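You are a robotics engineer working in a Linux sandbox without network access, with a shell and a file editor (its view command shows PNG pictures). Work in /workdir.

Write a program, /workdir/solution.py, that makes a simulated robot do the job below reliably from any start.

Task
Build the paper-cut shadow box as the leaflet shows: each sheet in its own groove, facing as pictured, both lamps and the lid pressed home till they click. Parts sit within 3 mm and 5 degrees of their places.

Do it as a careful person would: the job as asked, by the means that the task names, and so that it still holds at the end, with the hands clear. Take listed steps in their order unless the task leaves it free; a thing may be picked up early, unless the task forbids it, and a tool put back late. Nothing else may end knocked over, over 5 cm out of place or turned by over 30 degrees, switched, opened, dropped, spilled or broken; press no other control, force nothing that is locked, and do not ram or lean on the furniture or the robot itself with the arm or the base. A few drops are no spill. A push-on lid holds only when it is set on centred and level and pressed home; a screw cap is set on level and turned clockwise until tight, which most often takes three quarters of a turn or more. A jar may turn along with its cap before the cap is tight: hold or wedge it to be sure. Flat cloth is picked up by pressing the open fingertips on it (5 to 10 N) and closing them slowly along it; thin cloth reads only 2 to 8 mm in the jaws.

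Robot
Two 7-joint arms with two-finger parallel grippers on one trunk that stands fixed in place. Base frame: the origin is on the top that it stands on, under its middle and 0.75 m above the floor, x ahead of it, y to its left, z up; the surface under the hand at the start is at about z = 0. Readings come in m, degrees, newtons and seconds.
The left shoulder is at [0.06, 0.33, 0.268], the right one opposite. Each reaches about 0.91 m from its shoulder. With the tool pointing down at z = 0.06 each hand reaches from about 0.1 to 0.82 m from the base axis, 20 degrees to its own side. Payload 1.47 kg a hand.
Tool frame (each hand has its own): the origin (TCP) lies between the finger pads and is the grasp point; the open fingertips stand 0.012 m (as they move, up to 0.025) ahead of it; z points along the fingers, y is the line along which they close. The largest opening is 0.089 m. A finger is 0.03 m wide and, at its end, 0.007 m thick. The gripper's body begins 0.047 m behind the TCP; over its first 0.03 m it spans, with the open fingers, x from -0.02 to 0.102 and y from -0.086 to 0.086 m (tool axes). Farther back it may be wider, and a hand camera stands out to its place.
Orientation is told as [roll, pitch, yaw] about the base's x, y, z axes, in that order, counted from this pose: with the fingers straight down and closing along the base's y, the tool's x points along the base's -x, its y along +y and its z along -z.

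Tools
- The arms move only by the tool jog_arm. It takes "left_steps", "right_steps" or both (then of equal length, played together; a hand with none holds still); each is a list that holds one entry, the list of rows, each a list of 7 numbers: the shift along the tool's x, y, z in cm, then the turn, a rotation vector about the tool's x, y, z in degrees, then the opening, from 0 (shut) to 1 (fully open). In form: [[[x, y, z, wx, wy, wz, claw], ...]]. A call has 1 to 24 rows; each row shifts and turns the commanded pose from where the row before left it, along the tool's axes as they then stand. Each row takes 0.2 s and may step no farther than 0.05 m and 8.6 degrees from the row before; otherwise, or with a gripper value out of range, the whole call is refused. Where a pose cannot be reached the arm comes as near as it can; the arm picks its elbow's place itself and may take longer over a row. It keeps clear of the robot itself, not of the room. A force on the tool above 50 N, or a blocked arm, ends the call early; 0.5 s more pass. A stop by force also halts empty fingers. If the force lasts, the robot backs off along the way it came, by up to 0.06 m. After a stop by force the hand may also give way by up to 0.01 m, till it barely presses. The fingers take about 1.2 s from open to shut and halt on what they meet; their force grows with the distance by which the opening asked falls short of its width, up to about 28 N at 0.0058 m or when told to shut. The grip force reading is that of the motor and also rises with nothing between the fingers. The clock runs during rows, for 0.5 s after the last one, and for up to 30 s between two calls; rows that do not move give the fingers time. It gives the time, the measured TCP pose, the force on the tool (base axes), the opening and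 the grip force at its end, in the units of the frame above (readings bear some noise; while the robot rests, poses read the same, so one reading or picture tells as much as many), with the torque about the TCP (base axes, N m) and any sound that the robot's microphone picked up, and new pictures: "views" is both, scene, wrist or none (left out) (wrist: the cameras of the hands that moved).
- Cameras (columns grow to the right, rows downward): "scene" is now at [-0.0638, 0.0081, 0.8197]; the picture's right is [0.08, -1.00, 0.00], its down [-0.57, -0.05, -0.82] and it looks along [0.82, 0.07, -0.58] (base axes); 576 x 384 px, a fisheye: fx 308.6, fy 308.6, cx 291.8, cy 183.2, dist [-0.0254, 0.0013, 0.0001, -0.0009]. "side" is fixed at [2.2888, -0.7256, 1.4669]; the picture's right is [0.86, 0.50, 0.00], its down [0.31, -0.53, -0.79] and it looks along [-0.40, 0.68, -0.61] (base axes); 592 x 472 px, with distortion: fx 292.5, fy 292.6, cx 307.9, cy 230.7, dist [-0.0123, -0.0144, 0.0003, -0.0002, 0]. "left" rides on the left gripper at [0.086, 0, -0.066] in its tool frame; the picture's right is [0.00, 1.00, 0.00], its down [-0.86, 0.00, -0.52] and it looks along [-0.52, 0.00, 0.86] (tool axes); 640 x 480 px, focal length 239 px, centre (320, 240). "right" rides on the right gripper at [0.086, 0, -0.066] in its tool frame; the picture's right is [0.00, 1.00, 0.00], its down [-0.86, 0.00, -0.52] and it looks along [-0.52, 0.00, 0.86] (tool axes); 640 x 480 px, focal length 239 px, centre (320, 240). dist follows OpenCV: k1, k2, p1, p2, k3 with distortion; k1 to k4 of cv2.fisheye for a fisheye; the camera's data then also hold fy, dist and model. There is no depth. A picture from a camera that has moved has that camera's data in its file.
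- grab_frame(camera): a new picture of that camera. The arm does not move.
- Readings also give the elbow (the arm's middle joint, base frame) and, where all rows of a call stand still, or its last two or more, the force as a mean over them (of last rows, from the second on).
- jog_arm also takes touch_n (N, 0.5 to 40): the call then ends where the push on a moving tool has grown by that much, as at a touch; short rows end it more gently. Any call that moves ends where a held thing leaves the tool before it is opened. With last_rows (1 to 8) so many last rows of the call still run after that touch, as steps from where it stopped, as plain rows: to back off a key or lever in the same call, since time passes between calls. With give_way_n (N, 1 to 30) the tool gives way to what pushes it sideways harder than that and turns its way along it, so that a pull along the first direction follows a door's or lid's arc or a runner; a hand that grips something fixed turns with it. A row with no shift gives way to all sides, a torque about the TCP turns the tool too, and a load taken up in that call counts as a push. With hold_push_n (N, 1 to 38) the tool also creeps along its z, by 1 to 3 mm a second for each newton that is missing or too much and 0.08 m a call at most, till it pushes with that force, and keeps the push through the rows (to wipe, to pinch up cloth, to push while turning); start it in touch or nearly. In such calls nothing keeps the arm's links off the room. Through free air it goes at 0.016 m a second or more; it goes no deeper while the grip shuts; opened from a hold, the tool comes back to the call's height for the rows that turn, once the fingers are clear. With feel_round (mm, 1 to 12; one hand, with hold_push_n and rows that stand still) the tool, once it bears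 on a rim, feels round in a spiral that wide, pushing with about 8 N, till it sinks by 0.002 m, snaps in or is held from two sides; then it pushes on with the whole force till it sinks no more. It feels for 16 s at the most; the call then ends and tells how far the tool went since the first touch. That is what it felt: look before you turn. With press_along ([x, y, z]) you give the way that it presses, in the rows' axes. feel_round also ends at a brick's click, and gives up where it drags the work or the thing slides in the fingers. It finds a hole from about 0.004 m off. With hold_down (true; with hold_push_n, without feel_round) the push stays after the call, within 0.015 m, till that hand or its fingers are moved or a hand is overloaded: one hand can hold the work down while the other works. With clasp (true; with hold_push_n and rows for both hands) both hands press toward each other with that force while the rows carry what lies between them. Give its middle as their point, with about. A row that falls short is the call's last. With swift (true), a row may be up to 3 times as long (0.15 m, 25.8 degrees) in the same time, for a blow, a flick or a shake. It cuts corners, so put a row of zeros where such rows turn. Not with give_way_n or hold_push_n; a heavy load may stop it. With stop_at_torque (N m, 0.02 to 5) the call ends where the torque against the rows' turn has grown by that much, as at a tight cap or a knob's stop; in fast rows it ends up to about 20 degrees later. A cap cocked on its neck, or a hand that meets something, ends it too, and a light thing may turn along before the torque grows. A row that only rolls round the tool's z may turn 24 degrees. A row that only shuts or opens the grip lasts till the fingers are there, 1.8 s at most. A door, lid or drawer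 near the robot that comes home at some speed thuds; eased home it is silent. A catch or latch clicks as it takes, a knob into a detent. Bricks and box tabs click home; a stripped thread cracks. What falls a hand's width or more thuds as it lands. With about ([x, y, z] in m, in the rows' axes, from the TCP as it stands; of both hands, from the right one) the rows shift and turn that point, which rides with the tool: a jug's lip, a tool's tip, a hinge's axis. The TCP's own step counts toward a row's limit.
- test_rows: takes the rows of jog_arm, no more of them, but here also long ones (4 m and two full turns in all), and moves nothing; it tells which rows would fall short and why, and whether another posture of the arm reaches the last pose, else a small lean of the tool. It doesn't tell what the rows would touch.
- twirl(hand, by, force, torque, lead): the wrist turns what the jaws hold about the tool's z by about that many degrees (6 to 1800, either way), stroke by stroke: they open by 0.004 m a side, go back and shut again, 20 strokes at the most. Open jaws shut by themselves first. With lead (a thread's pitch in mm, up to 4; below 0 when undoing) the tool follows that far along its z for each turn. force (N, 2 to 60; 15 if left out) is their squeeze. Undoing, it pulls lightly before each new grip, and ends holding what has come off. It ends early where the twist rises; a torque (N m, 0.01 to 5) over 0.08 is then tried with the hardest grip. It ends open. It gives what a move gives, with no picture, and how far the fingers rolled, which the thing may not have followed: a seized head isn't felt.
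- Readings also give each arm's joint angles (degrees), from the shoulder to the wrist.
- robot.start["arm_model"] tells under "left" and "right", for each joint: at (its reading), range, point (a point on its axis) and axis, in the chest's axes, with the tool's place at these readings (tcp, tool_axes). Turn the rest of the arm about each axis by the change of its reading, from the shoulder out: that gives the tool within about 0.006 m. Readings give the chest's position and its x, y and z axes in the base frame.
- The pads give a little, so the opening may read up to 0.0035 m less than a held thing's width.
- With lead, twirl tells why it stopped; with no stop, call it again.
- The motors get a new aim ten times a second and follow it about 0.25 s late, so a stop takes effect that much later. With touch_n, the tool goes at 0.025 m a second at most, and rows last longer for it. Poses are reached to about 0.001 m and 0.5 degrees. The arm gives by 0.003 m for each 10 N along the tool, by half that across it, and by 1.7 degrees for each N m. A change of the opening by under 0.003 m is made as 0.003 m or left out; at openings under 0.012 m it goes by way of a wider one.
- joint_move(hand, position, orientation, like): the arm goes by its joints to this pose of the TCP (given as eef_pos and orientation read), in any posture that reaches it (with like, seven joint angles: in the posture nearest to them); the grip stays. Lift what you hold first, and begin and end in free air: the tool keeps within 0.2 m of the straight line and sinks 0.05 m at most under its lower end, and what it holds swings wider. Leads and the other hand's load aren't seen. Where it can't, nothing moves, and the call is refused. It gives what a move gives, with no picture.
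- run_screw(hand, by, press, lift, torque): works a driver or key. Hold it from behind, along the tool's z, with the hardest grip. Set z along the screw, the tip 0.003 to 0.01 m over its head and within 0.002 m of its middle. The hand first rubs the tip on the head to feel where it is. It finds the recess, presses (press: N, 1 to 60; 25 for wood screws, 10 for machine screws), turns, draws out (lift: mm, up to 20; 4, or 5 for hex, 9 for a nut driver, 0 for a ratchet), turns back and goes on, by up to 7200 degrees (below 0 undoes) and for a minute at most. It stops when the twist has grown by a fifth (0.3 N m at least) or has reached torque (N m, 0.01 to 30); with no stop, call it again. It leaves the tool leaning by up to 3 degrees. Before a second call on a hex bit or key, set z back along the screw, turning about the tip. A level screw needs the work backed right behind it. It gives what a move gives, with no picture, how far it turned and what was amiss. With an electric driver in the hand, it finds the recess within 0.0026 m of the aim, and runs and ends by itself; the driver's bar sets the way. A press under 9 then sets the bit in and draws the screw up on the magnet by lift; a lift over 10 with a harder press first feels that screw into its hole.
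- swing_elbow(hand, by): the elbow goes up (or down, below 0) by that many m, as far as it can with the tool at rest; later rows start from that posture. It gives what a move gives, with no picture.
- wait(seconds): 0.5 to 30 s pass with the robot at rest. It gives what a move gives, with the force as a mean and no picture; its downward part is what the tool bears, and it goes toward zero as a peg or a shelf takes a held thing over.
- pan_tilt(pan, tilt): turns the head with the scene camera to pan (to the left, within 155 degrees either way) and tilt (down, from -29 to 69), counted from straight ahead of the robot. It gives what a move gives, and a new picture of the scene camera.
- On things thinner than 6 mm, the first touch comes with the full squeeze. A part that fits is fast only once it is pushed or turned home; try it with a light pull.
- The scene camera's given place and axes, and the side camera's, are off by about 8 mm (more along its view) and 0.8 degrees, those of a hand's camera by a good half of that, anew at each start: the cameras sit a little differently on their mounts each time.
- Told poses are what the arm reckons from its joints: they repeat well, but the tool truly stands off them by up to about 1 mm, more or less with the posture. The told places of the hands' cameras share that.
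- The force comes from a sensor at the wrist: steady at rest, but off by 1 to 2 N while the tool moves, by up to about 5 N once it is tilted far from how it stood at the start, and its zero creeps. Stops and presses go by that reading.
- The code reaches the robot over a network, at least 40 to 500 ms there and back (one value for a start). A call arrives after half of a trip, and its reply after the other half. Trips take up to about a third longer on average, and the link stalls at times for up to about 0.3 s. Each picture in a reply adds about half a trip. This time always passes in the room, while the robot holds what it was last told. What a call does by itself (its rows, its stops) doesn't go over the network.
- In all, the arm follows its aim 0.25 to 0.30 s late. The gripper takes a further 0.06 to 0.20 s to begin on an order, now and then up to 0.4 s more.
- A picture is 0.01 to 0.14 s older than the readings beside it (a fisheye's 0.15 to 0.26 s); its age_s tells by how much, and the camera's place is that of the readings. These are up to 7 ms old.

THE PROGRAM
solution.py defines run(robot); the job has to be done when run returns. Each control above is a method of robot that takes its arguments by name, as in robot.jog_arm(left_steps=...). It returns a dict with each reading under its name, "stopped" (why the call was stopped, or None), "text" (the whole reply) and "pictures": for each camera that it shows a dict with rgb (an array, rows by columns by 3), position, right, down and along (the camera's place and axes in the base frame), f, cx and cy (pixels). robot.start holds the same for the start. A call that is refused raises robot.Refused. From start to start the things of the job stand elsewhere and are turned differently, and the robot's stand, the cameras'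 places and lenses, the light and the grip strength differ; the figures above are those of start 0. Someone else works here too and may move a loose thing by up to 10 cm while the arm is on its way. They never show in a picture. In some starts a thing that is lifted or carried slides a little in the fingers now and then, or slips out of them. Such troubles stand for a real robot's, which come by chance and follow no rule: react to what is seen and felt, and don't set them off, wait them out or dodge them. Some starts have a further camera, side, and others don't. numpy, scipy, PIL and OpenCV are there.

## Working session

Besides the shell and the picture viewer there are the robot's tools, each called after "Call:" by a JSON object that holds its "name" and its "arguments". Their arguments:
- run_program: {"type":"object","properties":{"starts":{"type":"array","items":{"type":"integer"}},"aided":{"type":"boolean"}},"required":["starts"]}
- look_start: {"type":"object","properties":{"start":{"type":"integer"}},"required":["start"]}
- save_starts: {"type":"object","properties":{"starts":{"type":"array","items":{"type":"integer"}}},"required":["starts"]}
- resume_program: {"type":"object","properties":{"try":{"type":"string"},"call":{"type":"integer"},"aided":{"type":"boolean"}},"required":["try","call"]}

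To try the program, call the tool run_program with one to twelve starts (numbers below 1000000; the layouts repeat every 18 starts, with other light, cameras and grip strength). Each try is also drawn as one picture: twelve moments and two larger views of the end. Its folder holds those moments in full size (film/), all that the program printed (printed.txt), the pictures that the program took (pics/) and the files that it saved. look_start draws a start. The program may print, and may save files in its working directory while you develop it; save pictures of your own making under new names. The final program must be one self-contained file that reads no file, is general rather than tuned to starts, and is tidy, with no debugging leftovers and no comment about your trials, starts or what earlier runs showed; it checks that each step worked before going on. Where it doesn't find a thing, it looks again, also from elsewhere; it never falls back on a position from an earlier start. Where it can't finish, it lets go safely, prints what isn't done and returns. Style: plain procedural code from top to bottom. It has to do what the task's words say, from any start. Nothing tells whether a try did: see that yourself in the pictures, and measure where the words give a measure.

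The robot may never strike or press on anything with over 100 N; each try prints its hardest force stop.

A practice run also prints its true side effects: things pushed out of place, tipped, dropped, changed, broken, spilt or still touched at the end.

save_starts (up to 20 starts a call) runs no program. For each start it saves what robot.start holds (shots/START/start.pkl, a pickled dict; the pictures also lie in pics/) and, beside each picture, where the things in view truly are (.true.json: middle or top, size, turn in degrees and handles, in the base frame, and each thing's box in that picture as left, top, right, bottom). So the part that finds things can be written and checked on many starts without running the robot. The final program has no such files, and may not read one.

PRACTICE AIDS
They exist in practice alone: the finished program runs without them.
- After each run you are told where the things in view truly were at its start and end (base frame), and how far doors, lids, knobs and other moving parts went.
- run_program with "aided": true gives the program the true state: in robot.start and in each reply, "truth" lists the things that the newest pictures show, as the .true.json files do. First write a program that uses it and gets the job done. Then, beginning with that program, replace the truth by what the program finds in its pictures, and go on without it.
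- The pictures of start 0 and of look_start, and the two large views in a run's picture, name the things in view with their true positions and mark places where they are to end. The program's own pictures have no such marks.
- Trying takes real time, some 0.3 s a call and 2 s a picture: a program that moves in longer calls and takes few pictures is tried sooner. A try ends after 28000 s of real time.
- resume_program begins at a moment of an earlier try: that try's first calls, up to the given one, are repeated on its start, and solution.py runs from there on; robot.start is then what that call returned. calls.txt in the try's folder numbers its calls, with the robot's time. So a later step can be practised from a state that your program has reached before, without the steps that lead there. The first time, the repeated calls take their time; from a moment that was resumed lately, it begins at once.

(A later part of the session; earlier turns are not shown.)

```bash
cd /workdir && wc -l src/*.py && cat src/a_head.py src/b_models.py src/c_motion.py
```

```text
  131 src/a_head.py
  185 src/b_models.py
  203 src/c_motion.py
  291 src/d_vision.py
  238 src/e_find.py
   68 src/f0_plan.py
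  397 src/f_job.py
 1513 total
"""Builds the paper-cut shadow box: two lamps, seven sheets, then the lid.

Each thing is a small edge model that is fitted to the pictures of the hand cameras. The left
hand sets the lamps and the lid, the right hand the sheets, and the idle hand's camera watches.
Lengths are in mm, angles in degrees, and poses are 4 x 4 matrices in the base frame.
"""
from types import SimpleNamespace

import cv2
import numpy as np
from numpy.linalg import inv, norm
from scipy.optimize import linear_sum_assignment
from scipy.spatial.transform import Rotation

# The leaflet's sheets, from the lamps to the front: colour, and the window's outline as seen
# from the front (to the right of the middle, and above the lower edge).
SHEETS = {
    "white diffuser": ((215, 215, 210), []),
    "orange sunset": ((205, 115, 45), [
        (-60, 50), (13, 50), (6, 58), (3, 69), (8, 82), (16, 88), (24, 90), (33, 88), (41, 81),
        (45, 69), (43, 59), (37, 50), (60, 50), (60, 95), (-14, 95), (-17, 87), (-25, 85),
        (-34, 78), (-43, 81), (-52, 76), (-60, 78)]),
    "purple mountain": ((110, 80, 135), [
        (-60, 64), (-39, 76), (-14, 55), (10, 66), (25, 54), (50, 71), (60, 65), (60, 95),
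        (-60, 95)]),
    "green hill": ((75, 130, 70), [
        (-60, 38), (-35, 46), (-15, 48), (5, 46), (35, 36), (50, 32), (60, 32), (60, 95),
        (-60, 95)]),
    "blue boat": ((45, 85, 140), [
        (-60, 26), (0, 25), (-3, 33), (14, 33), (14, 63), (33, 35), (33, 27), (60, 25), (60, 95),
        (-60, 95)]),
    "black fir": ((40, 40, 42), [
        (-60, 20), (-47, 75), (-33, 20), (-24, 52), (-17, 20), (-17, 12), (30, 16), (60, 14),
        (60, 95), (-60, 95)]),
    "gold pane": ((185, 145, 45), [(-62, 10), (62, 10), (62, 100), (-62, 100)]),
}
SYMMETRIC = ("white diffuser", "gold pane")
LAMPS = ("first lamp", "second lamp")
HANDS = ("left", "right")
OTHER = {"left": "right", "right": "left"}

# The frame's axes: x to its open front, y across it, z up from its foot.
FRAME_TOP, FRAME_FLOOR = 124, 12
GROOVES = [-20 + 13 * i for i in range(7)]
SOCKETS = [(-44, -36), (-44, 36)]
SOCKET_TOP = 24
SLOTS = [45 * i for i in range(-3, 4)]
RAIL_TOP, BOARD = 30, 12
SHEET_HEIGHT, LAMP_HEIGHT, LID_HEIGHT, LID_SKIRT = 110, 98, 39, 8
CORNERS = [(-72, 0), (72, 0), (72, SHEET_HEIGHT), (-72, SHEET_HEIGHT)]

FULL_OPENING = 88.7
FINGERTIP = 25  # how far the shut fingers stand ahead of the TCP
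CAMERA = (86.3, 0, -66.5)
ALOFT = 145  # this far over its groove, even a sheet that has slid in the fingers clears the frame
HIGH = 330  # with the TCP this high, the fingers are clear of all that stands on the table

S = SimpleNamespace()  # what the program knows; filled in by begin()


class Trouble(Exception):
    """A step did not work."""


class Blocked(Exception):
    """An arm cannot go where it should."""


class Lost(Trouble):
    """A thing is not where it was."""

    def __init__(self, name):
        super().__init__(f"the {name} is not where it was")
        self.name = name


# ---------------------------------------------------------------- poses

def shift(*xyz):
    pose = np.eye(4)
    pose[:3, 3] = np.ravel(xyz)
    return pose


def turn(*rotation_vector):
    pose = np.eye(4)
    pose[:3, :3] = Rotation.from_rotvec(np.radians(np.ravel(rotation_vector))).as_matrix()
    return pose


def turned_to(axes):
    return turn(Rotation.from_matrix(np.transpose(axes)).as_rotvec(degrees=True))


def twist(six):
    return shift(six[:3]) @ turn(six[3:])


def untwist(pose):
    return np.r_[pose[:3, 3], Rotation.from_matrix(pose[:3, :3]).as_rotvec(degrees=True)]


def apply(pose, points):
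    return np.asarray(points) @ pose[:3, :3].T + pose[:3, 3]


def heading(pose):
    return np.degrees(np.arctan2(pose[1, 0], pose[0, 0]))


def slant(pose):
    return np.degrees(np.arccos(np.clip(pose[2, 2], -1, 1)))


def level(pose):
    return shift(pose[:3, 3]) @ turn(0, 0, heading(pose))


def raised(pose, by):
    return shift(0, 0, by) @ pose


def wrap(angle, period=360):
    return (angle + period / 2) % period - period / 2


def tool(yaw, lean=0):
    """A downward tool, turned by yaw, with its tip swung toward its camera's side by lean."""
    return turn(0, 0, yaw) @ turn(0, 180 + lean, 0)


# ---------------------------------------------------------------- models

def line(a, b, fine=False, step=5):
    """Edge samples, one a row: point, tangent, and whether it is a fine detail."""
    a, b = np.array(a, float), np.array(b, float)
    count = max(2, round(norm(b - a) / step))
    points = a + np.outer((np.arange(count) + 0.5) / count, b - a)
    return np.c_[points, np.tile((b - a) / norm(b - a), (count, 1)), np.full(count, fine)]


def ring(x, y, z, radius, fine=False):
    angle = np.linspace(0, 2 * np.pi, 32, endpoint=False)
    c, s, zero = np.cos(angle), np.sin(angle), np.zeros(32)
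    return np.c_[x + radius * c, y + radius * s, z + zero, -s, c, zero, zero + fine]


def box(xs, ys, zs):
    return np.sort([xs, ys, zs]).T


def model(edges=(), boxes=(), rods=(), arcs=(), rim=None):
    """rods (radius, from, to) and arcs (radius, z, near side?) lie round the z axis."""
    return SimpleNamespace(edges=np.vstack([np.zeros((0, 7)), *edges]), rods=rods, arcs=arcs,
                           boxes=np.array(boxes, float), rim=rim)


def frame_model():
    top, floor = FRAME_TOP, FRAME_FLOOR
    edges = [line((x, -73, z), (x, 73, z))
             for x, z in ((-70, top), (-64, top), (-64, floor), (70, floor), (-70, 0), (70, 0))]
    boxes = [box((-70, -64), (-73, 73), (0, top)), box((-70, 70), (-85, 85), (0, floor))]
    ribs = zip([-30] + [x + 1.75 for x in GROOVES], [x - 1.75 for x in GROOVES] + [70])
    for back, front in ribs:
        for s in (-1, 1):
            boxes.append(box((back, front), (68 * s, 73 * s), (0, top - 3)))
            edges.append(line((back + 2, 68 * s, top), (front - 2, 68 * s, top), True))
            for x, inward in ((back, 2), (front, -2)):
                edges.append(line((x + inward, 68 * s, top), (x + inward, 73 * s, top), True))
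                edges.append(line((x, 68 * s, floor + 4), (x, 68 * s, top - 6), True, 14))
    for s in (-1, 1):
        boxes.append(box((-70, 70), (73 * s, 85 * s), (0, top)))
        edges += [line((-70, y * s, z), (70, y * s, z)) for y, z in ((85, top), (73, top), (85, 0))]
        edges += [line((x, 73 * s, floor), (x, 73 * s, top), step=8) for x in (-70, -64)]
        for x in (-70, 70):
            edges.append(line((x, 73 * s, top), (x, 85 * s, top), step=3))
            edges.append(line((x, 85 * s, 0), (x, 85 * s, top), step=8))
    for x, y in SOCKETS:
        edges += [ring(x, y, SOCKET_TOP, 13.1, True), ring(x, y, SOCKET_TOP, 8.3, True)]
    return model(edges, boxes)


def rack_model(filled):
    edges, boxes = [], []
    for back, front in zip(SLOTS, SLOTS[1:]):
        for s in (-1, 1):
            boxes.append(box((back + 2, front - 2), (60 * s, 72 * s), (0, RAIL_TOP)))
            edges += [line((back + 4, y * s, z), (front - 4, y * s, z), step=8)
                      for y in (60, 72) for z in (0, RAIL_TOP)]
            edges += [line((x, 60 * s, RAIL_TOP), (x, 72 * s, RAIL_TOP))
                      for x in (back + 3.8, front - 3.8)]
    for x in SLOTS if filled else []:
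        boxes.append(box((x - 1.3, x + 1.3), (-72, 72), (0, SHEET_HEIGHT)))
        for side in (x - 1.3, x + 1.3):
            edges.append(line((side, -72, SHEET_HEIGHT), (side, 72, SHEET_HEIGHT), step=10))
        for y in (-72, 72):
            edges.append(line((x, y, RAIL_TOP), (x, y, SHEET_HEIGHT), step=12))
    return model(edges, boxes)


def sheet_model(window):
    """x is across the sheet, z up from its lower edge; the rim runs with the card on its left."""
    rim = []
    for corners in (CORNERS, window[::-1]):
        rim += [line((0, *a), (0, *b), step=4) for a, b in zip(corners, corners[1:] + corners[:1])]
    return model(boxes=[box((-1.3, 1.3), (-72, 72), (0, SHEET_HEIGHT))], rim=np.vstack(rim))


def sheet_points(name):
    """Points on a sheet's card, and points in its window."""
    points = np.array([(0, y, z) for y in np.linspace(-67, 67, 23) for z in np.linspace(5, 105, 18)])
    window = np.float32(SHEETS[name][1] or [(0, -50)])
    inside = np.array([cv2.pointPolygonTest(window, point[1:], True) for point in points])
    return points[inside < -2], points[inside > 2]


def lid_model():
    corners = [(-75.7, -90.8), (75.7, -90.8), (75.7, 90.8), (-75.7, 90.8)]
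    edges = [line((*corners[i - 1], z), (*corners[i], z), z == 0) for i in range(4) for z in (0, 14)]
    boxes = [box((-75.7, 75.7), (-90.8, 90.8), (0, 14)), box((-7, 7), (-7, 7), (14, 36))]
    return model(edges, boxes, rods=[(13, 20, 36)], arcs=[(12.4, 37.5, False)])


def lamp_model():
    return model(boxes=[box((-7.3, 7.3), (-7.3, 7.3), (15, 95))],
                 rods=[(11, 15, 49), (10.55, 53, 94)],
                 arcs=[(7.6, 0.9, True), (10.7, 50.5, True), (8.8, 97.6, False)])


def hand_boxes(opening):
    """The gripper in the tool's axes; the first box is its camera."""
    half = opening / 2
    tip = FINGERTIP - 13 * (opening / FULL_OPENING) ** 2.5
    boxes = [box((0, 102), (-22, 22), (-110, -58)), box((-22, 22), (-48, 48), (-80, -47)),
             box((-42, 42), (-48, 48), (-250, -72))]
    for s in (-1, 1):
        for depth, thick, near, far in ((15, 7, 0, 17), (16, 11, 17, 37), (18, 18, 37, 50)):
            boxes.append(box((-depth, depth), (s * half, s * (half + thick)), (tip - far, tip - near)))
        boxes.append(box((-19, 19), (s * half * 0.6, s * (36 + half * 0.8)), (-60, tip - 50)))
    return np.array(boxes)


MODELS = {"frame": frame_model(), "rack": rack_model(False), "filled rack": rack_model(True),
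          "lid": lid_model(), **{name: lamp_model() for name in LAMPS},
          **{name: sheet_model(window) for name, (_, window) in SHEETS.items()}}

# In the rack's axes: the room that the leaning leaflet may take, and the board on its table.
LEAFLET = [box((-600, x), (-80, 560), (-BOARD, z)) for x, z in ((-192, 90), (-252, 180), (-317, 270))]
GROUND = [box((-165, 165), (-110, 590), (-200, 0)), box((-900, 900), (-900, 1200), (-200, -BOARD))]

# Where each part belongs in the frame's axes, in the leaflet's order.
HOMES = {**{name: shift(*socket, FRAME_FLOOR) for name, socket in zip(LAMPS, SOCKETS)},
         **{name: shift(x, 0, FRAME_FLOOR) for name, x in zip(SHEETS, GROOVES)},
         "lid": shift(0, 0, FRAME_TOP - LID_SKIRT)}


def outline(name, eye):
    """The edge samples that a thing shows to an eye at that place of the thing's own axes."""
    shape = MODELS[name]
    parts = [shape.edges]
    away = max(norm(eye[:2]), 15)
    toward = eye[:2] / away
    for radius, low, high in shape.rods:
        for s in (-1, 1):
            k = radius / away
            x, y = radius * (k * toward + s * np.sqrt(1 - k * k) * toward[::-1] * (-1, 1))
            parts.append(line((x, y, low), (x, y, high), step=3))
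    for radius, z, near in shape.arcs:
        arc = ring(0, 0, z, radius)
        facing = arc[:, :2] @ toward / radius
        parts.append(arc[facing > 0.35] if near else arc[facing < -0.1])
    if shape.rim is not None and abs(eye[0]) < 0.08 * norm(eye - (0, 0, 55)):
        # seen edge-on, a sheet shows only the edge that is turned to the eye
        a, b = min(zip(CORNERS, CORNERS[1:] + CORNERS[:1]), key=lambda side: norm(np.mean(side, 0) - eye[1:]))
        parts += [line((x, *a), (x, *b), step=10) for x in (-1.3, 1.3)]
    elif shape.rim is not None:
        ray = eye - shape.rim[:, :3]
        # how many pixels wide the sheet's cut edge looks; below zero where it is turned away
        wide = 620 * (np.cross(shape.rim[:, 3:6], (1, 0, 0)) * ray).sum(1) / (ray * ray).sum(1)
        for x in (-1.3, 1.3):
            facing = (eye[0] - x) * x > 0
            shown = (wide < 0) | (wide > 2.5) if facing else wide > 0
            parts.append(shape.rim[shown] + (x, 0, 0, 0, 0, 0, 0))
    return np.vstack(parts)


def bodies_of(things, but=None):
    return [(pose, MODELS[name].boxes) for name, pose in things.items() if name != but]


def depth_in(points, bodies):
    """How deep each point lies in the bodies, each a pose with boxes; below zero if outside."""
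    depth = np.full(points.shape[:-1], -np.inf)
    for pose, boxes in bodies:
        own = apply(inv(pose), points)
        for low, high in boxes:
            depth = np.maximum(depth, np.minimum(own - low, high - own).min(-1))
    return depth


def hidden(eye, points, bodies):
    """Which points lie behind one of the bodies, each a pose with boxes."""
    blocked = np.zeros(len(points), bool)
    for pose, boxes in bodies:
        origin = apply(inv(pose), eye)
        pace = (1 / ((points - eye) @ pose[:3, :3] + 1e-9)).T.astype(np.float32)
        enter, leave = 0, 1
        for axis in range(3):
            low = np.outer(np.float32(boxes[:, 0, axis] + 0.4 - origin[axis]), pace[axis])
            high = np.outer(np.float32(boxes[:, 1, axis] - 0.4 - origin[axis]), pace[axis])
            enter = np.maximum(enter, np.minimum(low, high))
            leave = np.minimum(leave, np.maximum(low, high))
        blocked |= (enter < leave).any(0)
    return blocked


# ---------------------------------------------------------------- moving

def begin(robot):
    S.robot, S.reading, S.snaps = robot, robot.start, 0
    S.things, S.stores, S.held, S.done = {}, {}, {}, []
    S.aim = {hand: tcp(hand) for hand in HANDS}
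    S.claw = {hand: min(1.0, opening(hand) / FULL_OPENING) for hand in HANDS}
    S.mount, S.arm = {}, {}
    for hand in HANDS:
        S.mount[hand] = inv(tcp(hand)) @ told_camera(robot.start["pictures"][hand])
        arm = robot.start["arm_model"][hand]
        chest = np.array(robot.start["chest position"])
        joints = 1000 * (chest + arm["point"])
        end = shift(1000 * (chest + arm["tcp"])) @ turned_to(arm["tool_axes"])
        wrist = apply(inv(end), joints[5])
        S.arm[hand] = SimpleNamespace(
            joints=joints, axes=np.array(arm["axis"]), angles=np.array(arm["at"]), end=end,
            limits=np.array(arm["range"]), shoulder=joints[1], offset=norm(wrist[:2]),
            length=-wrist[2], span=norm(joints[3] - joints[1]) + norm(joints[5] - joints[3]))


def told_camera(picture):
    return shift(1000 * np.array(picture["position"])) @ turned_to(
        [picture["right"], picture["down"], picture["along"]])


def tcp(hand):
    roll, pitch, yaw = S.reading[hand + "_orientation"]
    return (shift(1000 * np.array(S.reading[hand + "_eef_pos"])) @ turn(0, 0, yaw)
            @ turn(0, pitch, 0) @ turn(roll, 0, 0) @ tool(0))


def opening(hand):
    return 1000 * S.reading[hand + "_opening"]


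def spare_reach(hand, pose):
    arm = S.arm[hand]
    x, y, z = apply(inv(pose), arm.shoulder)
    return arm.span - np.hypot(np.hypot(x, y) - arm.offset, z + arm.length)


def within_reach(hand, pose, pivot=None, spare=12, axis=None):
    """The pose, tipped toward the shoulder about the pivot as far as the arm needs."""
    pivot = pose[:3, 3] if pivot is None else pivot
    inward = np.cross((0, 0, 1), S.arm[hand].shoulder - pivot)
    axis = inward / norm(inward) if axis is None else axis * np.sign(axis @ inward)
    for angle in np.arange(0, 50, 0.25):
        tipped = shift(pivot) @ turn(angle * axis) @ shift(-pivot) @ pose
        if spare_reach(hand, tipped) >= spare:
            return tipped
    raise Blocked(f"the {hand} arm cannot reach that far")


def easy_yaw(hand, point, yaw):
    """The nearest yaw at which the wrist is well short of its stop, so that the elbow stays in."""
    x, y = point[:2] - S.arm[hand].shoulder[:2]
    bearing = np.degrees(np.arctan2(y, x))
    return bearing + np.clip((yaw - bearing) % 360, 35, 325)


def posture(hand, pose):
    """The joint angles for a pose with the elbow upright, or None if there are no easy ones."""
    arm = S.arm[hand]
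    x, y, _ = apply(pose, (0, 0, -arm.length)) - arm.shoulder
    angles = np.array([np.degrees(np.arctan2(y, x)) * arm.axes[0, 2], 10, 0, 100, 0, 85, 0])
    for _ in range(25):
        link, lines = np.eye(4), []
        for point, axis, change in zip(arm.joints, arm.axes, angles - arm.angles):
            lines.append((apply(link, point), link[:3, :3] @ axis))
            link = link @ shift(point) @ turn(change * axis) @ shift(-point)
        end = link @ arm.end
        miss = np.r_[(pose - end)[:3, 3], 5 * untwist(pose @ inv(end))[3:]]
        if norm(miss) < 1:
            angles = wrap(angles)
            easy = (angles > arm.limits[:, 0] + 2) & (angles < arm.limits[:, 1] - 2)
            return angles if easy.all() and angles[5] > 15 and angles[3] > 15 else None
        slopes = np.array([np.r_[np.radians(np.cross(axis, end[:3, 3] - point)), 5 * axis]
                           for point, axis in lines])
        slopes[2] = 0
        step = slopes @ np.linalg.solve(slopes.T @ slopes + 0.01 * np.eye(6), miss)
        angles = angles + step * min(1, 25 / abs(step[:6]).max())
    return None


def straight_rows(start, goal, step):
    way = untwist(inv(start) @ goal)
    count = int(max(norm(way[:3]) / step, norm(way[3:]) / 8)) + 1
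    return [untwist(inv(twist(way * i / count)) @ twist(way * (i + 1) / count)) / (10, 10, 10, 1, 1, 1)
            for i in range(count)]


def rows_through(hand, goals, step):
    rows, start = [], S.aim[hand]
    for goal in goals:
        way = untwist(inv(start) @ goal)
        stages = int(norm(way[3:]) / 30) + 1
        between = [within_reach(hand, start @ twist(way * i / stages)) for i in range(1, stages)]
        for pose in between + [goal]:
            rows += straight_rows(start, pose, step)
            start = pose
    return rows


def note(reading):
    S.reading = reading
    S.snaps += any(word in reading["text"].partition("heard:")[2] for word in ("snap", "click"))
    return reading["stopped"]


def jog(rows, **options):
    """Plays rows (a list for each hand) and tells why the call was stopped, if it was."""
    steps = {hand + "_steps": [[[*map(float, row), S.claw[hand]] for row in hand_rows]]
             for hand, hand_rows in rows.items()}
    return note(S.robot.jog_arm(**steps, **options))


def move(hand, *goals, step=40, touch=None):
    """Moves the TCP through the poses; tells whether it got there without being stopped."""
    rows = rows_through(hand, goals, step)
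    options = {"touch_n": touch} if touch else {}
    stopped = None
    while rows and not stopped:
        stopped = jog({hand: rows[:24]}, **options)
        rows = rows[24:]
    miss = untwist(inv(goals[-1]) @ tcp(hand))
    if stopped or norm(miss[:3]) > 2.5 or norm(miss[3:]) > 1:
        S.aim[hand] = tcp(hand)
    else:
        S.aim[hand] = goals[-1] @ twist(0.3 * miss)
    if hand in S.held:
        name, grip, width = S.held[hand]
        S.things[name] = tcp(hand) @ grip
        if opening(hand) < width / 2:
            del S.held[hand]
            raise Lost(name)
    return not stopped


def travel(hand, *goals, step=40):
    """A move through free air, which has to arrive."""
    for _ in range(3):
        if not move(hand, *goals, step=step):
            raise Blocked(f"the {hand} arm was stopped on its way")
        miss = untwist(inv(goals[-1]) @ tcp(hand))
        if norm(miss[:3]) < 2.5 and norm(miss[3:]) < 1:
            return
        goals = goals[-1:]
    if norm(miss[:3]) > 15:
        raise Blocked(f"the {hand} arm does not get there")


def above(hand, pose, height):
    return within_reach(hand, raised(pose, height - pose[2, 3])) if pose[2, 3] < height else pose


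def upright(hand, pose):
    return within_reach(hand, shift(pose[:3, 3]) @ tool(heading(pose) + 180))


def swing(hand, goal):
    """Goes by the joints to a pose high above the table, or nearly so, with the elbow upright."""
    for pose in [within_reach(hand, end @ turn(0, 0, spin))
                 for end in (goal, upright(hand, goal)) for spin in (0, 16, -16)]:
        angles = posture(hand, pose)
        if angles is None:
            continue
        orientation = Rotation.from_matrix((pose @ tool(0))[:3, :3]).as_euler("xyz", degrees=True)
        try:
            reading = S.robot.joint_move(hand=hand, position=(pose[:3, 3] / 1000).tolist(),
                                         orientation=orientation.tolist(), like=angles.tolist())
        except S.robot.Refused:
            continue
        if note(reading):
            raise Blocked(f"the {hand} arm was stopped on its way")
        S.aim[hand] = tcp(hand)
        return
    raise Blocked(f"the {hand} arm finds no way there")


def go_over(hand, goal, height=HIGH):
    """Up to that height, across, and down to the goal. Wide turns are made high up."""
    angles = posture(hand, above(hand, goal, height))
    if angles is None or (abs(angles - S.reading[hand + "_joint angles"]) > (60, 60, 45, 80, 75, 60, 100)).any():
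        height = max(height, HIGH)
        start = above(hand, S.aim[hand], height)
        travel(hand, start, upright(hand, start))
        swing(hand, above(hand, goal, height))
    travel(hand, above(hand, S.aim[hand], height), above(hand, goal, height), goal)


def park(hand):
    side = 1 if hand == "left" else -1
    go_over(hand, shift(480, 370 * side, HIGH) @ tool(90 * side))


def set_fingers(hand, width):
    claw = float(np.clip(width / FULL_OPENING, 0, 1))
    if claw != S.claw[hand]:
        S.claw[hand] = claw
        jog({hand: [np.zeros(6)]})
```

```bash
cd /workdir && cat src/d_vision.py src/e_find.py
```

```text
# ---------------------------------------------------------------- seeing

# How far a fit may shift and turn a thing, along and about its own axes (if held, the tool's).
STANDING = (20, 20, 2, 0.3, 0.3, 10)
LYING = (20, 20, 10, 5, 5, 10)
SLOTTED = (1.5, 6, 0.5, 0.3, 1.5, 1.5)
LOOSE = (10, 10, 10, 8, 8, 8)
IN_GROOVE = (0.3, 0.5, 1, 0.5, 0.1, 0.1)
IN_HAND = (8, 0.5, 8, 0.15, 8, 0.3)
FAIR, SURE = 0.6, 0.8  # the share of a thing's edges that a fit finds
DIRECTIONS = 12
TINT = 60


def look(*hands):
    """A view from each hand's camera. The first hand's readings are the ones that count."""
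    jog({hand: [np.zeros(6)] for hand in hands}, views="wrist")
    return [make_view(hand, S.reading["pictures"][hand], hand != hands[0]) for hand in hands]


def make_view(hand, picture, other=False):
    view = SimpleNamespace(
        hand=hand, tcp=tcp(hand), nudge=np.zeros(6),
        f=picture["f"], centre=np.array([picture["cx"], picture["cy"]]) - 0.5,
        give=np.repeat((1.5, 0.3) if other else (0.2, 0.05), 3),
        hands=[(tcp(h), hand_boxes(opening(h))[int(h == hand):]) for h in HANDS])
    return showing(view, picture["rgb"])


def showing(view, image):
    image = cv2.GaussianBlur(np.float32(image), (0, 0), 0.5)
    dx, dy = (np.atleast_3d(cv2.Sobel(image, -1, *order, scale=1 / 8)) for order in ((1, 0), (0, 1)))
    return SimpleNamespace(**{**vars(view), "image": image, "dx": dx, "dy": dy, "maps": None})


def colour_gap(a, b):
    gap = np.log(np.add(a, 15) / np.add(b, 15))
    return norm(gap - 0.7 * gap.mean(-1, keepdims=True), axis=-1)


def tinted(view, known):
    """The view with a picture that is bright only where it shows that colour."""
    return showing(view, TINT * np.exp(-(colour_gap(view.image, known) / 0.35) ** 2))


def camera(view):
    return view.tcp @ S.mount[view.hand] @ twist(view.nudge)


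def pixels(view, seen):
    return view.f * seen[..., :2] / np.maximum(seen[..., 2:], 1) + view.centre


def sample(image, spots):
    spots = spots.astype(np.float32)
    return np.atleast_3d(cv2.remap(image, spots[..., 0], spots[..., 1], cv2.INTER_CUBIC,
                                   borderMode=cv2.BORDER_REPLICATE))


def in_sight(view, points, things):
    eye = camera(view)
    seen = apply(inv(eye), points)
    shown = (seen[:, 2] > 20) & (abs(pixels(view, seen) - view.centre) < view.centre - 4).all(1)
    shown[shown] = ~hidden(eye[:3, 3], points[shown], view.hands + bodies_of(things))
    return shown


def seen_at(view, points, things):
    """What the picture shows at those of the points that are in sight."""
    if not len(points):
        return points
    shown = sample(view.image, pixels(view, apply(inv(camera(view)), points))[None])[0]
    return shown[in_sight(view, points, things)]


def visible_edges(view, name, things):
    edges = outline(name, (inv(things[name]) @ camera(view))[:3, 3])
    others = {thing: pose for thing, pose in things.items() if thing != name or name not in SHEETS}
    return edges[in_sight(view, apply(things[name], edges[:, :3]), others)]


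def nearest_edges(view, spots, normals, width):
    """Along each normal, the distance to the likeliest picture edge, and its strength."""
    steps = np.arange(-width - 0.5, width + 0.75, 0.5)
    probes = spots[:, None] + steps[:, None] * normals[:, None]
    dx, dy = sample(view.dx, probes), sample(view.dy, probes)
    nx, ny = normals.T[:, :, None, None]
    across, along = norm(dx * nx + dy * ny, axis=2), norm(dx * ny - dy * nx, axis=2)
    before, middle, after = across[:, :-2], across[:, 1:-1], across[:, 2:]
    peak = (middle >= before) & (middle > after) & (middle > 3) & (middle > 2 * along[:, 1:-1])
    merit = peak * np.sqrt(middle) * np.exp(-(steps[1:-1] / width) ** 2)
    best = np.arange(len(spots)), merit.argmax(1)
    bend = np.minimum(before[best] - 2 * middle[best] + after[best], -1e-6)
    distance = steps[1:-1][best[1]] + np.clip((before[best] - after[best]) / bend, -1, 1) / 4
    return distance, middle[best] * peak[best]


def edge_errors(view, pose, pivot, edges, width):
    """The edges' errors in pixels, their weights, and how the errors change with a twist of the
    thing (about the pivot) and of the camera."""
    relative = inv(camera(view)) @ pose
    seen = apply(relative, edges[:, :3])
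    spots = pixels(view, seen)
    tangents = pixels(view, apply(relative, edges[:, :3] + 0.1 * edges[:, 3:6])) - spots
    normals = tangents[:, ::-1] * (-1, 1) / (norm(tangents, axis=1, keepdims=True) + 1e-9)
    distance, strength = nearest_edges(view, spots, normals, width)
    slope = np.c_[normals, -(normals * seen[:, :2]).sum(1) / seen[:, 2]] * view.f / seen[:, 2:]
    own, lever = slope @ (relative @ pivot)[:3, :3], apply(inv(pivot), edges[:, :3])
    return (-distance, np.minimum(strength / 10, 1), np.c_[own, np.radians(np.cross(lever, own))],
            -np.c_[slope, np.radians(np.cross(seen, slope))])


def edges_found(view, name, things):
    """For each of a thing's edge samples in sight, whether the picture has an edge there."""
    edges = visible_edges(view, name, things)
    if not len(edges):
        return np.zeros(0, bool)
    error, weight, _, _ = edge_errors(view, things[name], np.eye(4), edges, 1.5)
    return (weight > 0) & (abs(error) < 1)


def fit(views, guesses, widths=(5, 3, 2, 1.5), calibrate=False):
    """Fits things, given as {name: (pose, give)}, to the views' edges. Returns their poses and
    the share of their edges that was found. With calibrate, the camera's mount is fitted too."""
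    names = list(guesses)
    things = {**S.things, **{name: pose for name, (pose, _) in guesses.items()}}
    give = np.concatenate([g for _, g in guesses.values()] + [view.give for view in views]
                          + [np.repeat((8, 1.0), 3)])
    moved = np.concatenate([np.zeros(6 * len(names))] + [view.nudge for view in views] + [np.zeros(6)])
    pivots = {name: np.eye(4) for name in names}
    pivots.update({name: inv(grip) for name, grip, _ in S.held.values()})
    for width in widths:
        blocks, weights, errors, hits = [np.zeros((0, len(give)))], [[]], [[]], []
        for v, view in enumerate(views):
            for n, name in enumerate(names):
                edges = visible_edges(view, name, things)
                edges = edges[edges[:, 6] == 0] if width > 2 else edges
                if len(edges) < 12:
                    continue
                error, weight, by_thing, by_camera = edge_errors(
                    view, things[name], pivots[name], edges, width)
                hits += list(((weight > 0) & (abs(error) < 1))[edges[:, 6] == 0])
                block = np.zeros((len(edges), len(give) // 6, 6))
                block[:, n], block[:, len(names) + v], block[:, -1] = by_thing, by_camera, by_camera * calibrate
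                blocks.append(block.reshape(len(edges), -1))
                weights.append(weight)
                errors.append(error)
        slopes, weight, error = np.vstack(blocks), np.concatenate(weights), np.concatenate(errors)
        step = np.zeros(len(give))
        for softness in (width, width / 2, width / 3, width / 4, width / 4):
            trust = weight / (1 + ((error + slopes @ step) / max(softness, 0.5)) ** 2)
            step = -np.linalg.solve(slopes.T @ (slopes * trust[:, None]) + np.diag(give ** -2.0),
                                    slopes.T @ (trust * error) + moved / give ** 2)
        moved += step
        steps = step.reshape(-1, 6)
        for name, change in zip(names, steps):
            things[name] = things[name] @ pivots[name] @ twist(change) @ inv(pivots[name])
        for view, change in zip(views, steps[len(names):]):
            view.nudge = view.nudge + change
        if calibrate:
            S.mount[views[0].hand] = S.mount[views[0].hand] @ twist(steps[-1])
    return {name: things[name] for name in names}, sum(hits) / max(len(hits), 30)


def fit_one(views, name, pose, give, widths=(5, 3, 2, 1.5)):
    """Fits one thing and leaves the views as they were. Returns its pose and the share found."""
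    copies = [SimpleNamespace(**vars(view)) for view in views]
    poses, share = fit(copies, {name: (pose, give)}, widths)
    return poses[name], share


def edge_maps(view):
    """For each direction, how near each pixel is to an edge that runs that way, less the mean
    over all directions, so that clutter earns nothing."""
    if view.maps is None:
        strongest = (view.dx ** 2 + view.dy ** 2).argmax(2)[..., None]
        dx, dy = (np.take_along_axis(d, strongest, 2)[..., 0] for d in (view.dx, view.dy))
        edges = cv2.Canny(np.int16(8 * dx), np.int16(8 * dy), 24, 48, L2gradient=True) > 0
        direction = np.degrees(np.arctan2(dy, dx)) + 90
        maps = []
        for angle in np.arange(DIRECTIONS) * 180 / DIRECTIONS:
            runs = edges & (abs(wrap(direction - angle, 180)) < 14)
            distance = cv2.distanceTransform(np.uint8(~runs), cv2.DIST_L2, 3)
            maps.append(np.exp(-(np.minimum(distance, 20) / 4) ** 2))
        view.maps = np.pad(np.int8(127 * (maps - np.mean(maps, 0))), ((0, 0), (1, 1), (1, 1)))
    return view.maps


def rate(view, edges, poses):
    """For each of many poses, how well the edges lie on the picture's edges."""
    relative = np.float32(inv(camera(view)) @ poses)
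    axes = relative[:, :3, :3]
    x, y, z = np.moveaxis(axes @ np.float32(edges[:, :3].T) + relative[:, :3, 3:], 1, 0)
    tx, ty, tz = np.moveaxis(axes @ np.float32(edges[:, 3:6].T), 1, 0)
    z = np.maximum(z, 1)
    maps = edge_maps(view)
    direction = np.rint(np.arctan2(ty * z - y * tz, tx * z - x * tz) * (DIRECTIONS / np.pi))
    column = np.clip(view.f * x / z + np.float32(view.centre[0] + 1.5), 0, maps.shape[2] - 1)
    row = np.clip(view.f * y / z + np.float32(view.centre[1] + 1.5), 0, maps.shape[1] - 1)
    return maps[direction.astype(int) % DIRECTIONS, row.astype(int), column.astype(int)].mean(1)


def spread(about, reach, spin, pitch=6):
    """Batches of level poses within reach (mm) and spin (degrees) of a pose."""
    across = np.arange(-(min(reach, 50) // pitch), min(reach, 50) // pitch + 1) * pitch
    offsets = np.array([shift(x, y, 0) for x in across for y in across])
    centres = np.arange(-np.ceil(reach / 100 - 0.5), np.ceil(reach / 100 - 0.5) + 1) * 100
    return (offsets @ shift(x, y, 0) @ level(about) @ turn(0, 0, yaw) for x in centres
            for y in centres for yaw in np.arange(-(spin // 6), spin // 6 + 1) * 6)


def slides(hand):
    """Batches of the poses to which the held thing may have slid between the fingers."""
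    offsets = np.array([shift(x, 0, z) for x in range(-18, 19, 3) for z in range(-18, 19, 3)])
    return [tcp(hand) @ offsets @ turn(0, angle, 0) @ S.held[hand][1] for angle in range(-24, 25, 3)]


def search(views, name, batches, give, keep=6):
    """Fits that start from the likeliest of many poses, the best fit first. The poses of a batch
    lie so close together that they show the same edges."""
    poses, scores = [], []
    for batch in batches:
        rating = np.zeros(len(batch))
        for view in views:
            edges = visible_edges(view, name, {name: batch[len(batch) // 2]})
            edges = edges[edges[:, 6] == 0]
            if len(edges) >= 20:
                rating += rate(view, edges[::len(edges) // 70 + 1], batch) * len(edges) ** 0.25
        best = np.argsort(-rating)[:3]
        poses += list(batch[best])
        scores += list(rating[best])
    picks = []
    for i in np.argsort(scores)[::-1]:
        gaps = [untwist(inv(pose) @ poses[i]) for pose in picks]
        if all(norm(gap[:3]) > 8 or norm(gap[3:]) > 8 for gap in gaps):
            picks.append(poses[i])
        if len(picks) == keep:
            break
    fits = [fit_one(views, name, pose, give, (7, 5, 3, 2, 1.5)) for pose in picks]
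    return sorted(fits, key=lambda found: -found[1])


def segments(view):
    """The picture's longer straight edges, each as its two ends."""
    found = cv2.createLineSegmentDetector().detect(np.uint8(2 * view.image))[0]
    return [] if found is None else [ends for ends in found.reshape(-1, 2, 2) if norm(ends[0] - ends[1]) > 20]


def loose_lines(views, region):
    """Lines in space near a place that all views show and that belong to no known thing."""
    unit, heights = line((0, 0, 0), (0, 1, 0), step=0.1), np.arange(0, 265, 4.0)
    lines, scores = [], []
    for view in views:
        eye = camera(view)
        for ends in segments(view):
            rays = np.c_[(ends - view.centre) / view.f, (1, 1)] @ eye[:3, :3].T
            a, b = (eye[:3, 3] + np.outer((heights - eye[2, 3]) / min(ray[2], -1e-3), ray) for ray in rays)
            a, b = np.repeat(a, len(heights), 0), np.tile(b, (len(heights), 1))
            length = norm(b - a, axis=1)
            near = (length > 30) & (length < 190) & (depth_in((a + b) / 2, [region]) > 0)
            if near.any():
                spans = np.tile(np.eye(4), (near.sum(), 1, 1))
                spans[:, :3, 1], spans[:, :3, 3] = (b - a)[near], a[near]
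                rating = sum(rate(other, unit, spans) for other in views if other is not view)
                lines.append((a[near][rating.argmax()], b[near][rating.argmax()]))
                scores.append(rating.max() * length[near][rating.argmax()] ** 0.3)
    lines = np.reshape(lines, (-1, 2, 3))[np.argsort(scores)[::-1]]
    return lines[depth_in(lines.mean(1), bodies_of(S.things)) < -3][:120]


def rectangles(views, lines, width, height):
    """The likeliest rectangles with a side on one of the lines; each lies across its x axis."""
    corners = np.array([(0, -1, -1), (0, 1, -1), (0, 1, 1), (0, -1, 1)]) * (0, width / 2, height / 2)
    rim = np.vstack([line(corners[i - 1], corners[i], step=12) for i in range(4)])
    swings = np.array([turn(0, angle, 0) for angle in range(0, 360, 4)])
    found = []
    for a, b in lines:
        along, length = (b - a) / norm(b - a), norm(b - a)
        start = shift(a) @ turn(Rotation.align_vectors(along, (0, 1, 0))[0].as_rotvec(degrees=True))
        poses = np.vstack([start @ swings @ shift(0, y, other / 2) @ turn(quarter, 0, 0)
                           for side, other, quarter in ((width, height, 0), (height, width, 90))
                           for y in (side / 2, length / 2, length - side / 2)])
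        rating = sum(rate(view, rim, poses) for view in views)
        found += [(rating[i], poses[i]) for i in np.argsort(-rating)[:3]]
    picks = []
    for _, pose in sorted(found, key=lambda entry: -entry[0]):
        if all(norm((pose - pick)[:3, 3]) > 5 or abs(pose[:3, 0] @ pick[:3, 0]) < 0.995 for pick in picks):
            picks.append(pose)
    return picks[:14]


# ---------------------------------------------------------------- finding the things

MIDDLE = (570, 0, 70)  # of the table's part in front of the robot


def vantage(hand, target, yaw, lean, distance):
    """A pose from which the hand's camera has the target in plain view."""
    pose = (shift(target) @ tool(easy_yaw(hand, target, yaw), lean) @ turn(0, -15, 0)
            @ shift(0, 0, -distance) @ turn(0, 15, 0) @ inv(shift(CAMERA)))
    return within_reach(hand, pose, np.array(target))


def place(name, pose):
    """Notes where a thing is; the parts in the frame go with it."""
    S.things[name] = pose
    if name == "frame":
        S.things.update({part: pose @ HOMES[part] for part in S.done})
    for hand, (held, _, width) in S.held.items():
        if held == name:
            S.held[hand] = name, inv(tcp(hand)) @ pose, width


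def spot(views, name, give, batches=None):
    """Finds a thing where it was or, if it was moved, nearby."""
    pose, share = fit_one(views, name, S.things[name], give)
    if share < SURE:
        for near, better in search(views, name, batches or spread(S.things[name], 130, 24), give):
            if better > share + 0.07:
                pose, share = near, better
    if share < FAIR:
        raise Lost(name)
    place(name, pose)


def seek(hand, name, about, reach, spin, give):
    """Searches widely for a thing, from one place after another, and confirms it from a second."""
    target = (*about[:2, 3], 70)
    yaws = (0, 90, 180) if hand == "left" else (-90, -180, 0)
    candidate = None
    for distance, yaw in [(distance, yaw) for distance in (440, 360) for yaw in yaws]:
        go_over(hand, vantage(hand, target, yaw, 0, distance))
        views = look(hand)
        pose, share = search(views, name, spread(about, reach, spin), give, 10)[0]
        if share > SURE or share > FAIR and candidate is not None and norm(
                (pose - candidate)[:3, 3]) < 15:
            return place(name, pose)
        candidate = pose if share > FAIR else candidate
    raise Trouble(f"the {name} is nowhere to be seen")


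def calibrate(hand, attitudes):
    """Looks at the frame from several sides to find how the camera sits on the hand."""
    for _ in range(4):
        views, seen = [], []
        for yaw, lean in attitudes:
            go_over(hand, vantage(hand, apply(S.things["frame"], (0, 0, 70)), yaw, lean, 340))
            view, = look(hand)
            pose, share = search([view], "frame", spread(S.things["frame"], 130, 24), LYING)[0]
            if share > FAIR:
                place("frame", level(pose))
                views.append(view)
                seen.append(pose)
        if len(views) < 4:
            continue
        for view, pose in zip(views, seen):
            view.nudge = untwist(inv(camera(view)) @ S.things["frame"] @ inv(pose) @ camera(view))
        mount = S.mount[hand]
        poses, share = fit(views, {"frame": (S.things["frame"], LYING)}, (3, 3, 3, 2, 2, 1.5, 1.5), True)
        if share > SURE and max(norm(view.nudge[:3]) for view in views) < 1:
            place("frame", poses["frame"])
            return views
        S.mount[hand] = mount
    raise Trouble("the pictures of the frame do not agree")


def rack_slots():
    return [S.things["rack"] @ shift(x, 0, 0) for x in SLOTS]


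def find_sheets(views):
    """Finds the rack and tells its sheets apart by their colours."""
    frame = S.things["frame"]
    rack, share = search(views[:2], "filled rack", spread(frame @ shift(0, -250, 0), 130, 24), STANDING)[0]
    if share < FAIR:
        seek("right", "filled rack", frame, 350, 90, STANDING)
        rack, views = S.things.pop("filled rack"), look("right")
    rack, _ = fit_one(views, "filled rack", rack, STANDING)
    place("rack", rack)
    slots = rack_slots()
    border = [(0, y, SHEET_HEIGHT - 5) for y in range(-60, 61, 5)]
    colours = [np.median(np.vstack([seen_at(view, apply(slot, border), {"frame": frame})
                                    for view in views]), 0) for slot in slots]
    gaps = [[colour_gap(seen, known) ** 2 for seen in colours] for known, _ in SHEETS.values()]
    for name, slot in zip(SHEETS, linear_sum_assignment(gaps)[1]):
        place(name, slots[slot])


def vacant(name, pose):
    """Whether a part would be clear of the other things there."""
    return depth_in(apply(pose, MODELS[name].boxes[-1].mean(0)), bodies_of(S.things, name)) < -8


def find_lamps(views):
    """Finds both lamps; the one that is easier to get is taken first."""
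    about = S.things["rack"] @ shift(-90, 450, 0)
    found = search(views, LAMPS[0], spread(about, 150, 0, 4), STANDING, 16)
    for name in LAMPS:
        lamps = [pose for pose, share in found if share > FAIR and vacant(name, pose)]
        place(name, lamps[0] if lamps else about)
        if not lamps:
            find_again("left", name)
    lamps = sorted((S.things[name] for name in LAMPS), key=lambda lamp: (slant(lamp) > 45, lamp[1, 3]))
    S.things.update(zip(LAMPS, lamps))


def survey():
    for hand in HANDS:
        set_fingers(hand, FULL_OPENING)
    park("right")
    seek("left", "frame", shift(*MIDDLE[:2], 12), 250, 180, LYING)
    left = calibrate("left", ((0, -20), (45, 15), (120, 0), (180, 20), (270, 10)))
    go_over("left", vantage("left", apply(S.things["frame"], (-100, 200, 50)), 150, 10, 340))
    left += look("left")
    park("left")
    right = calibrate("right", ((-10, -10), (-60, 35), (-120, 0), (-180, 15), (-90, 10)))
    go_over("right", vantage("right", apply(S.things["frame"], (0, -250, 50)), -90, 10, 340))
    find_sheets(look("right") + right[::-1])
    seek("left", "lid", S.things["frame"] @ shift(0, 250, 0), 250, 90, LYING)
    place("lid", fit_one(left, "lid", S.things["lid"], LYING)[0])
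    find_lamps(left[-3:])


def look_round(hand, about):
    """Views of a place from four sides, with the other hand out of the way."""
    park(OTHER[hand])
    set_fingers(hand, FULL_OPENING)
    views = []
    for yaw in (0, 90, 180, 270) if hand == "left" else (0, -90, -180, -270):
        pose = shift(*about[:2], 300) @ tool(easy_yaw(hand, about, yaw)) @ shift(80, 0, 0)
        go_over(hand, within_reach(hand, pose, np.array([*about[:2], 150])))
        views += look(hand)
    return views


def evidence(views, tints, name, pose):
    """How much the pictures speak for a sheet at that pose: by its edges, and by its colour."""
    card, window = (apply(pose, points) for points in sheet_points(name))
    by_edges = by_colour = 0
    if np.sum(depth_in(card, bodies_of(S.things) + [(S.things["rack"], LEAFLET)]) > 2) > 2:
        return -np.inf, -np.inf
    for view, tint in zip(views, tints):
        by_edges += np.sum(edges_found(view, name, {**S.things, name: pose}) - 0.5)
        eye = (inv(pose) @ camera(view))[:3, 3]
        on_card, in_window = (seen_at(tint, points, S.things) / TINT for points in (card, window))
        by_colour += abs(eye[0]) / norm(eye) * (np.sum(on_card - 0.25) - np.sum(in_window) / 2)
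    return by_edges, by_colour


def merit(views, tints, name, pose):
    by_edges, by_colour = evidence(views, tints, name, pose)
    return by_edges + min(by_colour, 2 * by_edges) if by_edges > 28 and by_colour > 1 else 0


def fallen_sheet(views, name, last):
    """Finds a sheet in any pose. A symmetric one is taken to have tipped the way that it went."""
    tints = [tinted(view, SHEETS[name][0]) for view in views]
    region = S.things["rack"], [box((-212, 268), (-320, 540), (-15, 260))]
    ways = [shift(0, 0, SHEET_HEIGHT / 2) @ turn(0, 0, a) @ turn(b, 0, 0) @ shift(0, 0, -SHEET_HEIGHT / 2)
            for a in (0, 180) for b in (0, 180)]
    middles = rectangles(tints, loose_lines(tints, region), 144, SHEET_HEIGHT)
    loose = [middle @ shift(0, 0, -SHEET_HEIGHT / 2) @ way for middle in middles for way in ways]
    loose.sort(key=lambda pose: -evidence(views, tints, name, pose)[1])
    found = []
    for poses, give, weight in ((loose[:14], LOOSE, 1), (rack_slots(), SLOTTED, 1.1), (
            [S.things["frame"] @ HOMES[sheet] for sheet in SHEETS], IN_GROOVE, 1.3)):
        poses = [fit_one(views, name, pose, give)[0] for pose in poses]
        found += [(weight * merit(views, tints, name, pose), pose) for pose in poses]
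    score, best = max(found, key=lambda entry: entry[0])
    if not score:
        return None
    went = (best @ shift(0, 0, SHEET_HEIGHT / 2) - last @ shift(0, 0, SHEET_HEIGHT / 2))[:3, 3]
    rolled = turn(np.clip(np.cross((0, 0, 1), went), -45, 45)) @ last
    return max((best @ way for way in ways), key=lambda pose: np.sum((pose * rolled)[:3, :3])
               if name in SYMMETRIC else merit(views, tints, name, pose))


def lamp_coloured(views, pose):
    """Whether the pictures show a cream top on a grey body at that pose."""
    warmth = []
    for heights in (range(36, 49, 2), range(56, 90, 4)):
        colours = [(0, 0, 0)]
        for view in views:
            toward = (inv(pose) @ camera(view))[:2, 3]
            side = [(*(11 * toward / norm(toward)), z) for z in heights]
            colours += list(seen_at(view, apply(pose, side), S.things))
        red, _, blue = np.median(colours, 0) + 15
        warmth.append(np.log(red / blue))
    return warmth[1] - warmth[0] > 0.06


def leaning_lids():
    """Batches of the poses in which the lid may lean on the frame's left wall."""
    slopes = [S.things["frame"] @ shift(0, 85, FRAME_TOP) @ turn(-tilt, 0, 0)
              @ shift(0, FRAME_TOP / np.sin(np.radians(tilt)) - 90, 0) for tilt in range(36, 81, 5)]
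    return (slope @ batch for slope in slopes for batch in spread(np.eye(4), 50, 90))


def fallen_part(views, name, about):
    """Finds a lamp or the lid near a place, in each way that it may have come to rest."""
    rests = ([(0, 0, 0), (FRAME_FLOOR, 0, 0), (2, 20, 180), (11, 90, 180), (11 - BOARD, 90, 180)]
             if name in LAMPS else [(z, 0, 90) for z in (0, FRAME_TOP - LID_SKIRT, FRAME_TOP)])
    found = [] if name in LAMPS else search(views, name, leaning_lids(), LOOSE, 10)
    for z, tilt, spin in rests:
        batches = spread(shift(*about[:2], S.things["rack"][2, 3] + z), 150, spin)
        found += search(views, name, (batch @ turn(0, tilt, 0) for batch in batches), LYING, 10)
    for pose, share in sorted(found, key=lambda fitted: -fitted[1]):
        if vacant(name, pose) and (share > 0.45 and lamp_coloured(views, pose) if name in LAMPS else share > FAIR):
            return pose
    return None


def find_again(hand, name):
    """Looks for a thing that has slipped out of the fingers or was moved."""
    last = S.things[name]
    if name == "frame":
        park(hand)
        return seek(OTHER[hand], name, last, 200, 45, STANDING)
    about = (last + S.stores.get(name, last))[:3, 3] / 2
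    for target in (about, last[:3, 3], about - (0, 150, 0) if name in SHEETS else about + (0, 150, 0)):
        views = look_round(hand, target)
        del S.things[name]
        pose = fallen_sheet(views, name, last) if name in SHEETS else fallen_part(views, name, target)
        S.things[name] = last if pose is None else pose
        if pose is not None:
            return
    raise Lost(name)
```

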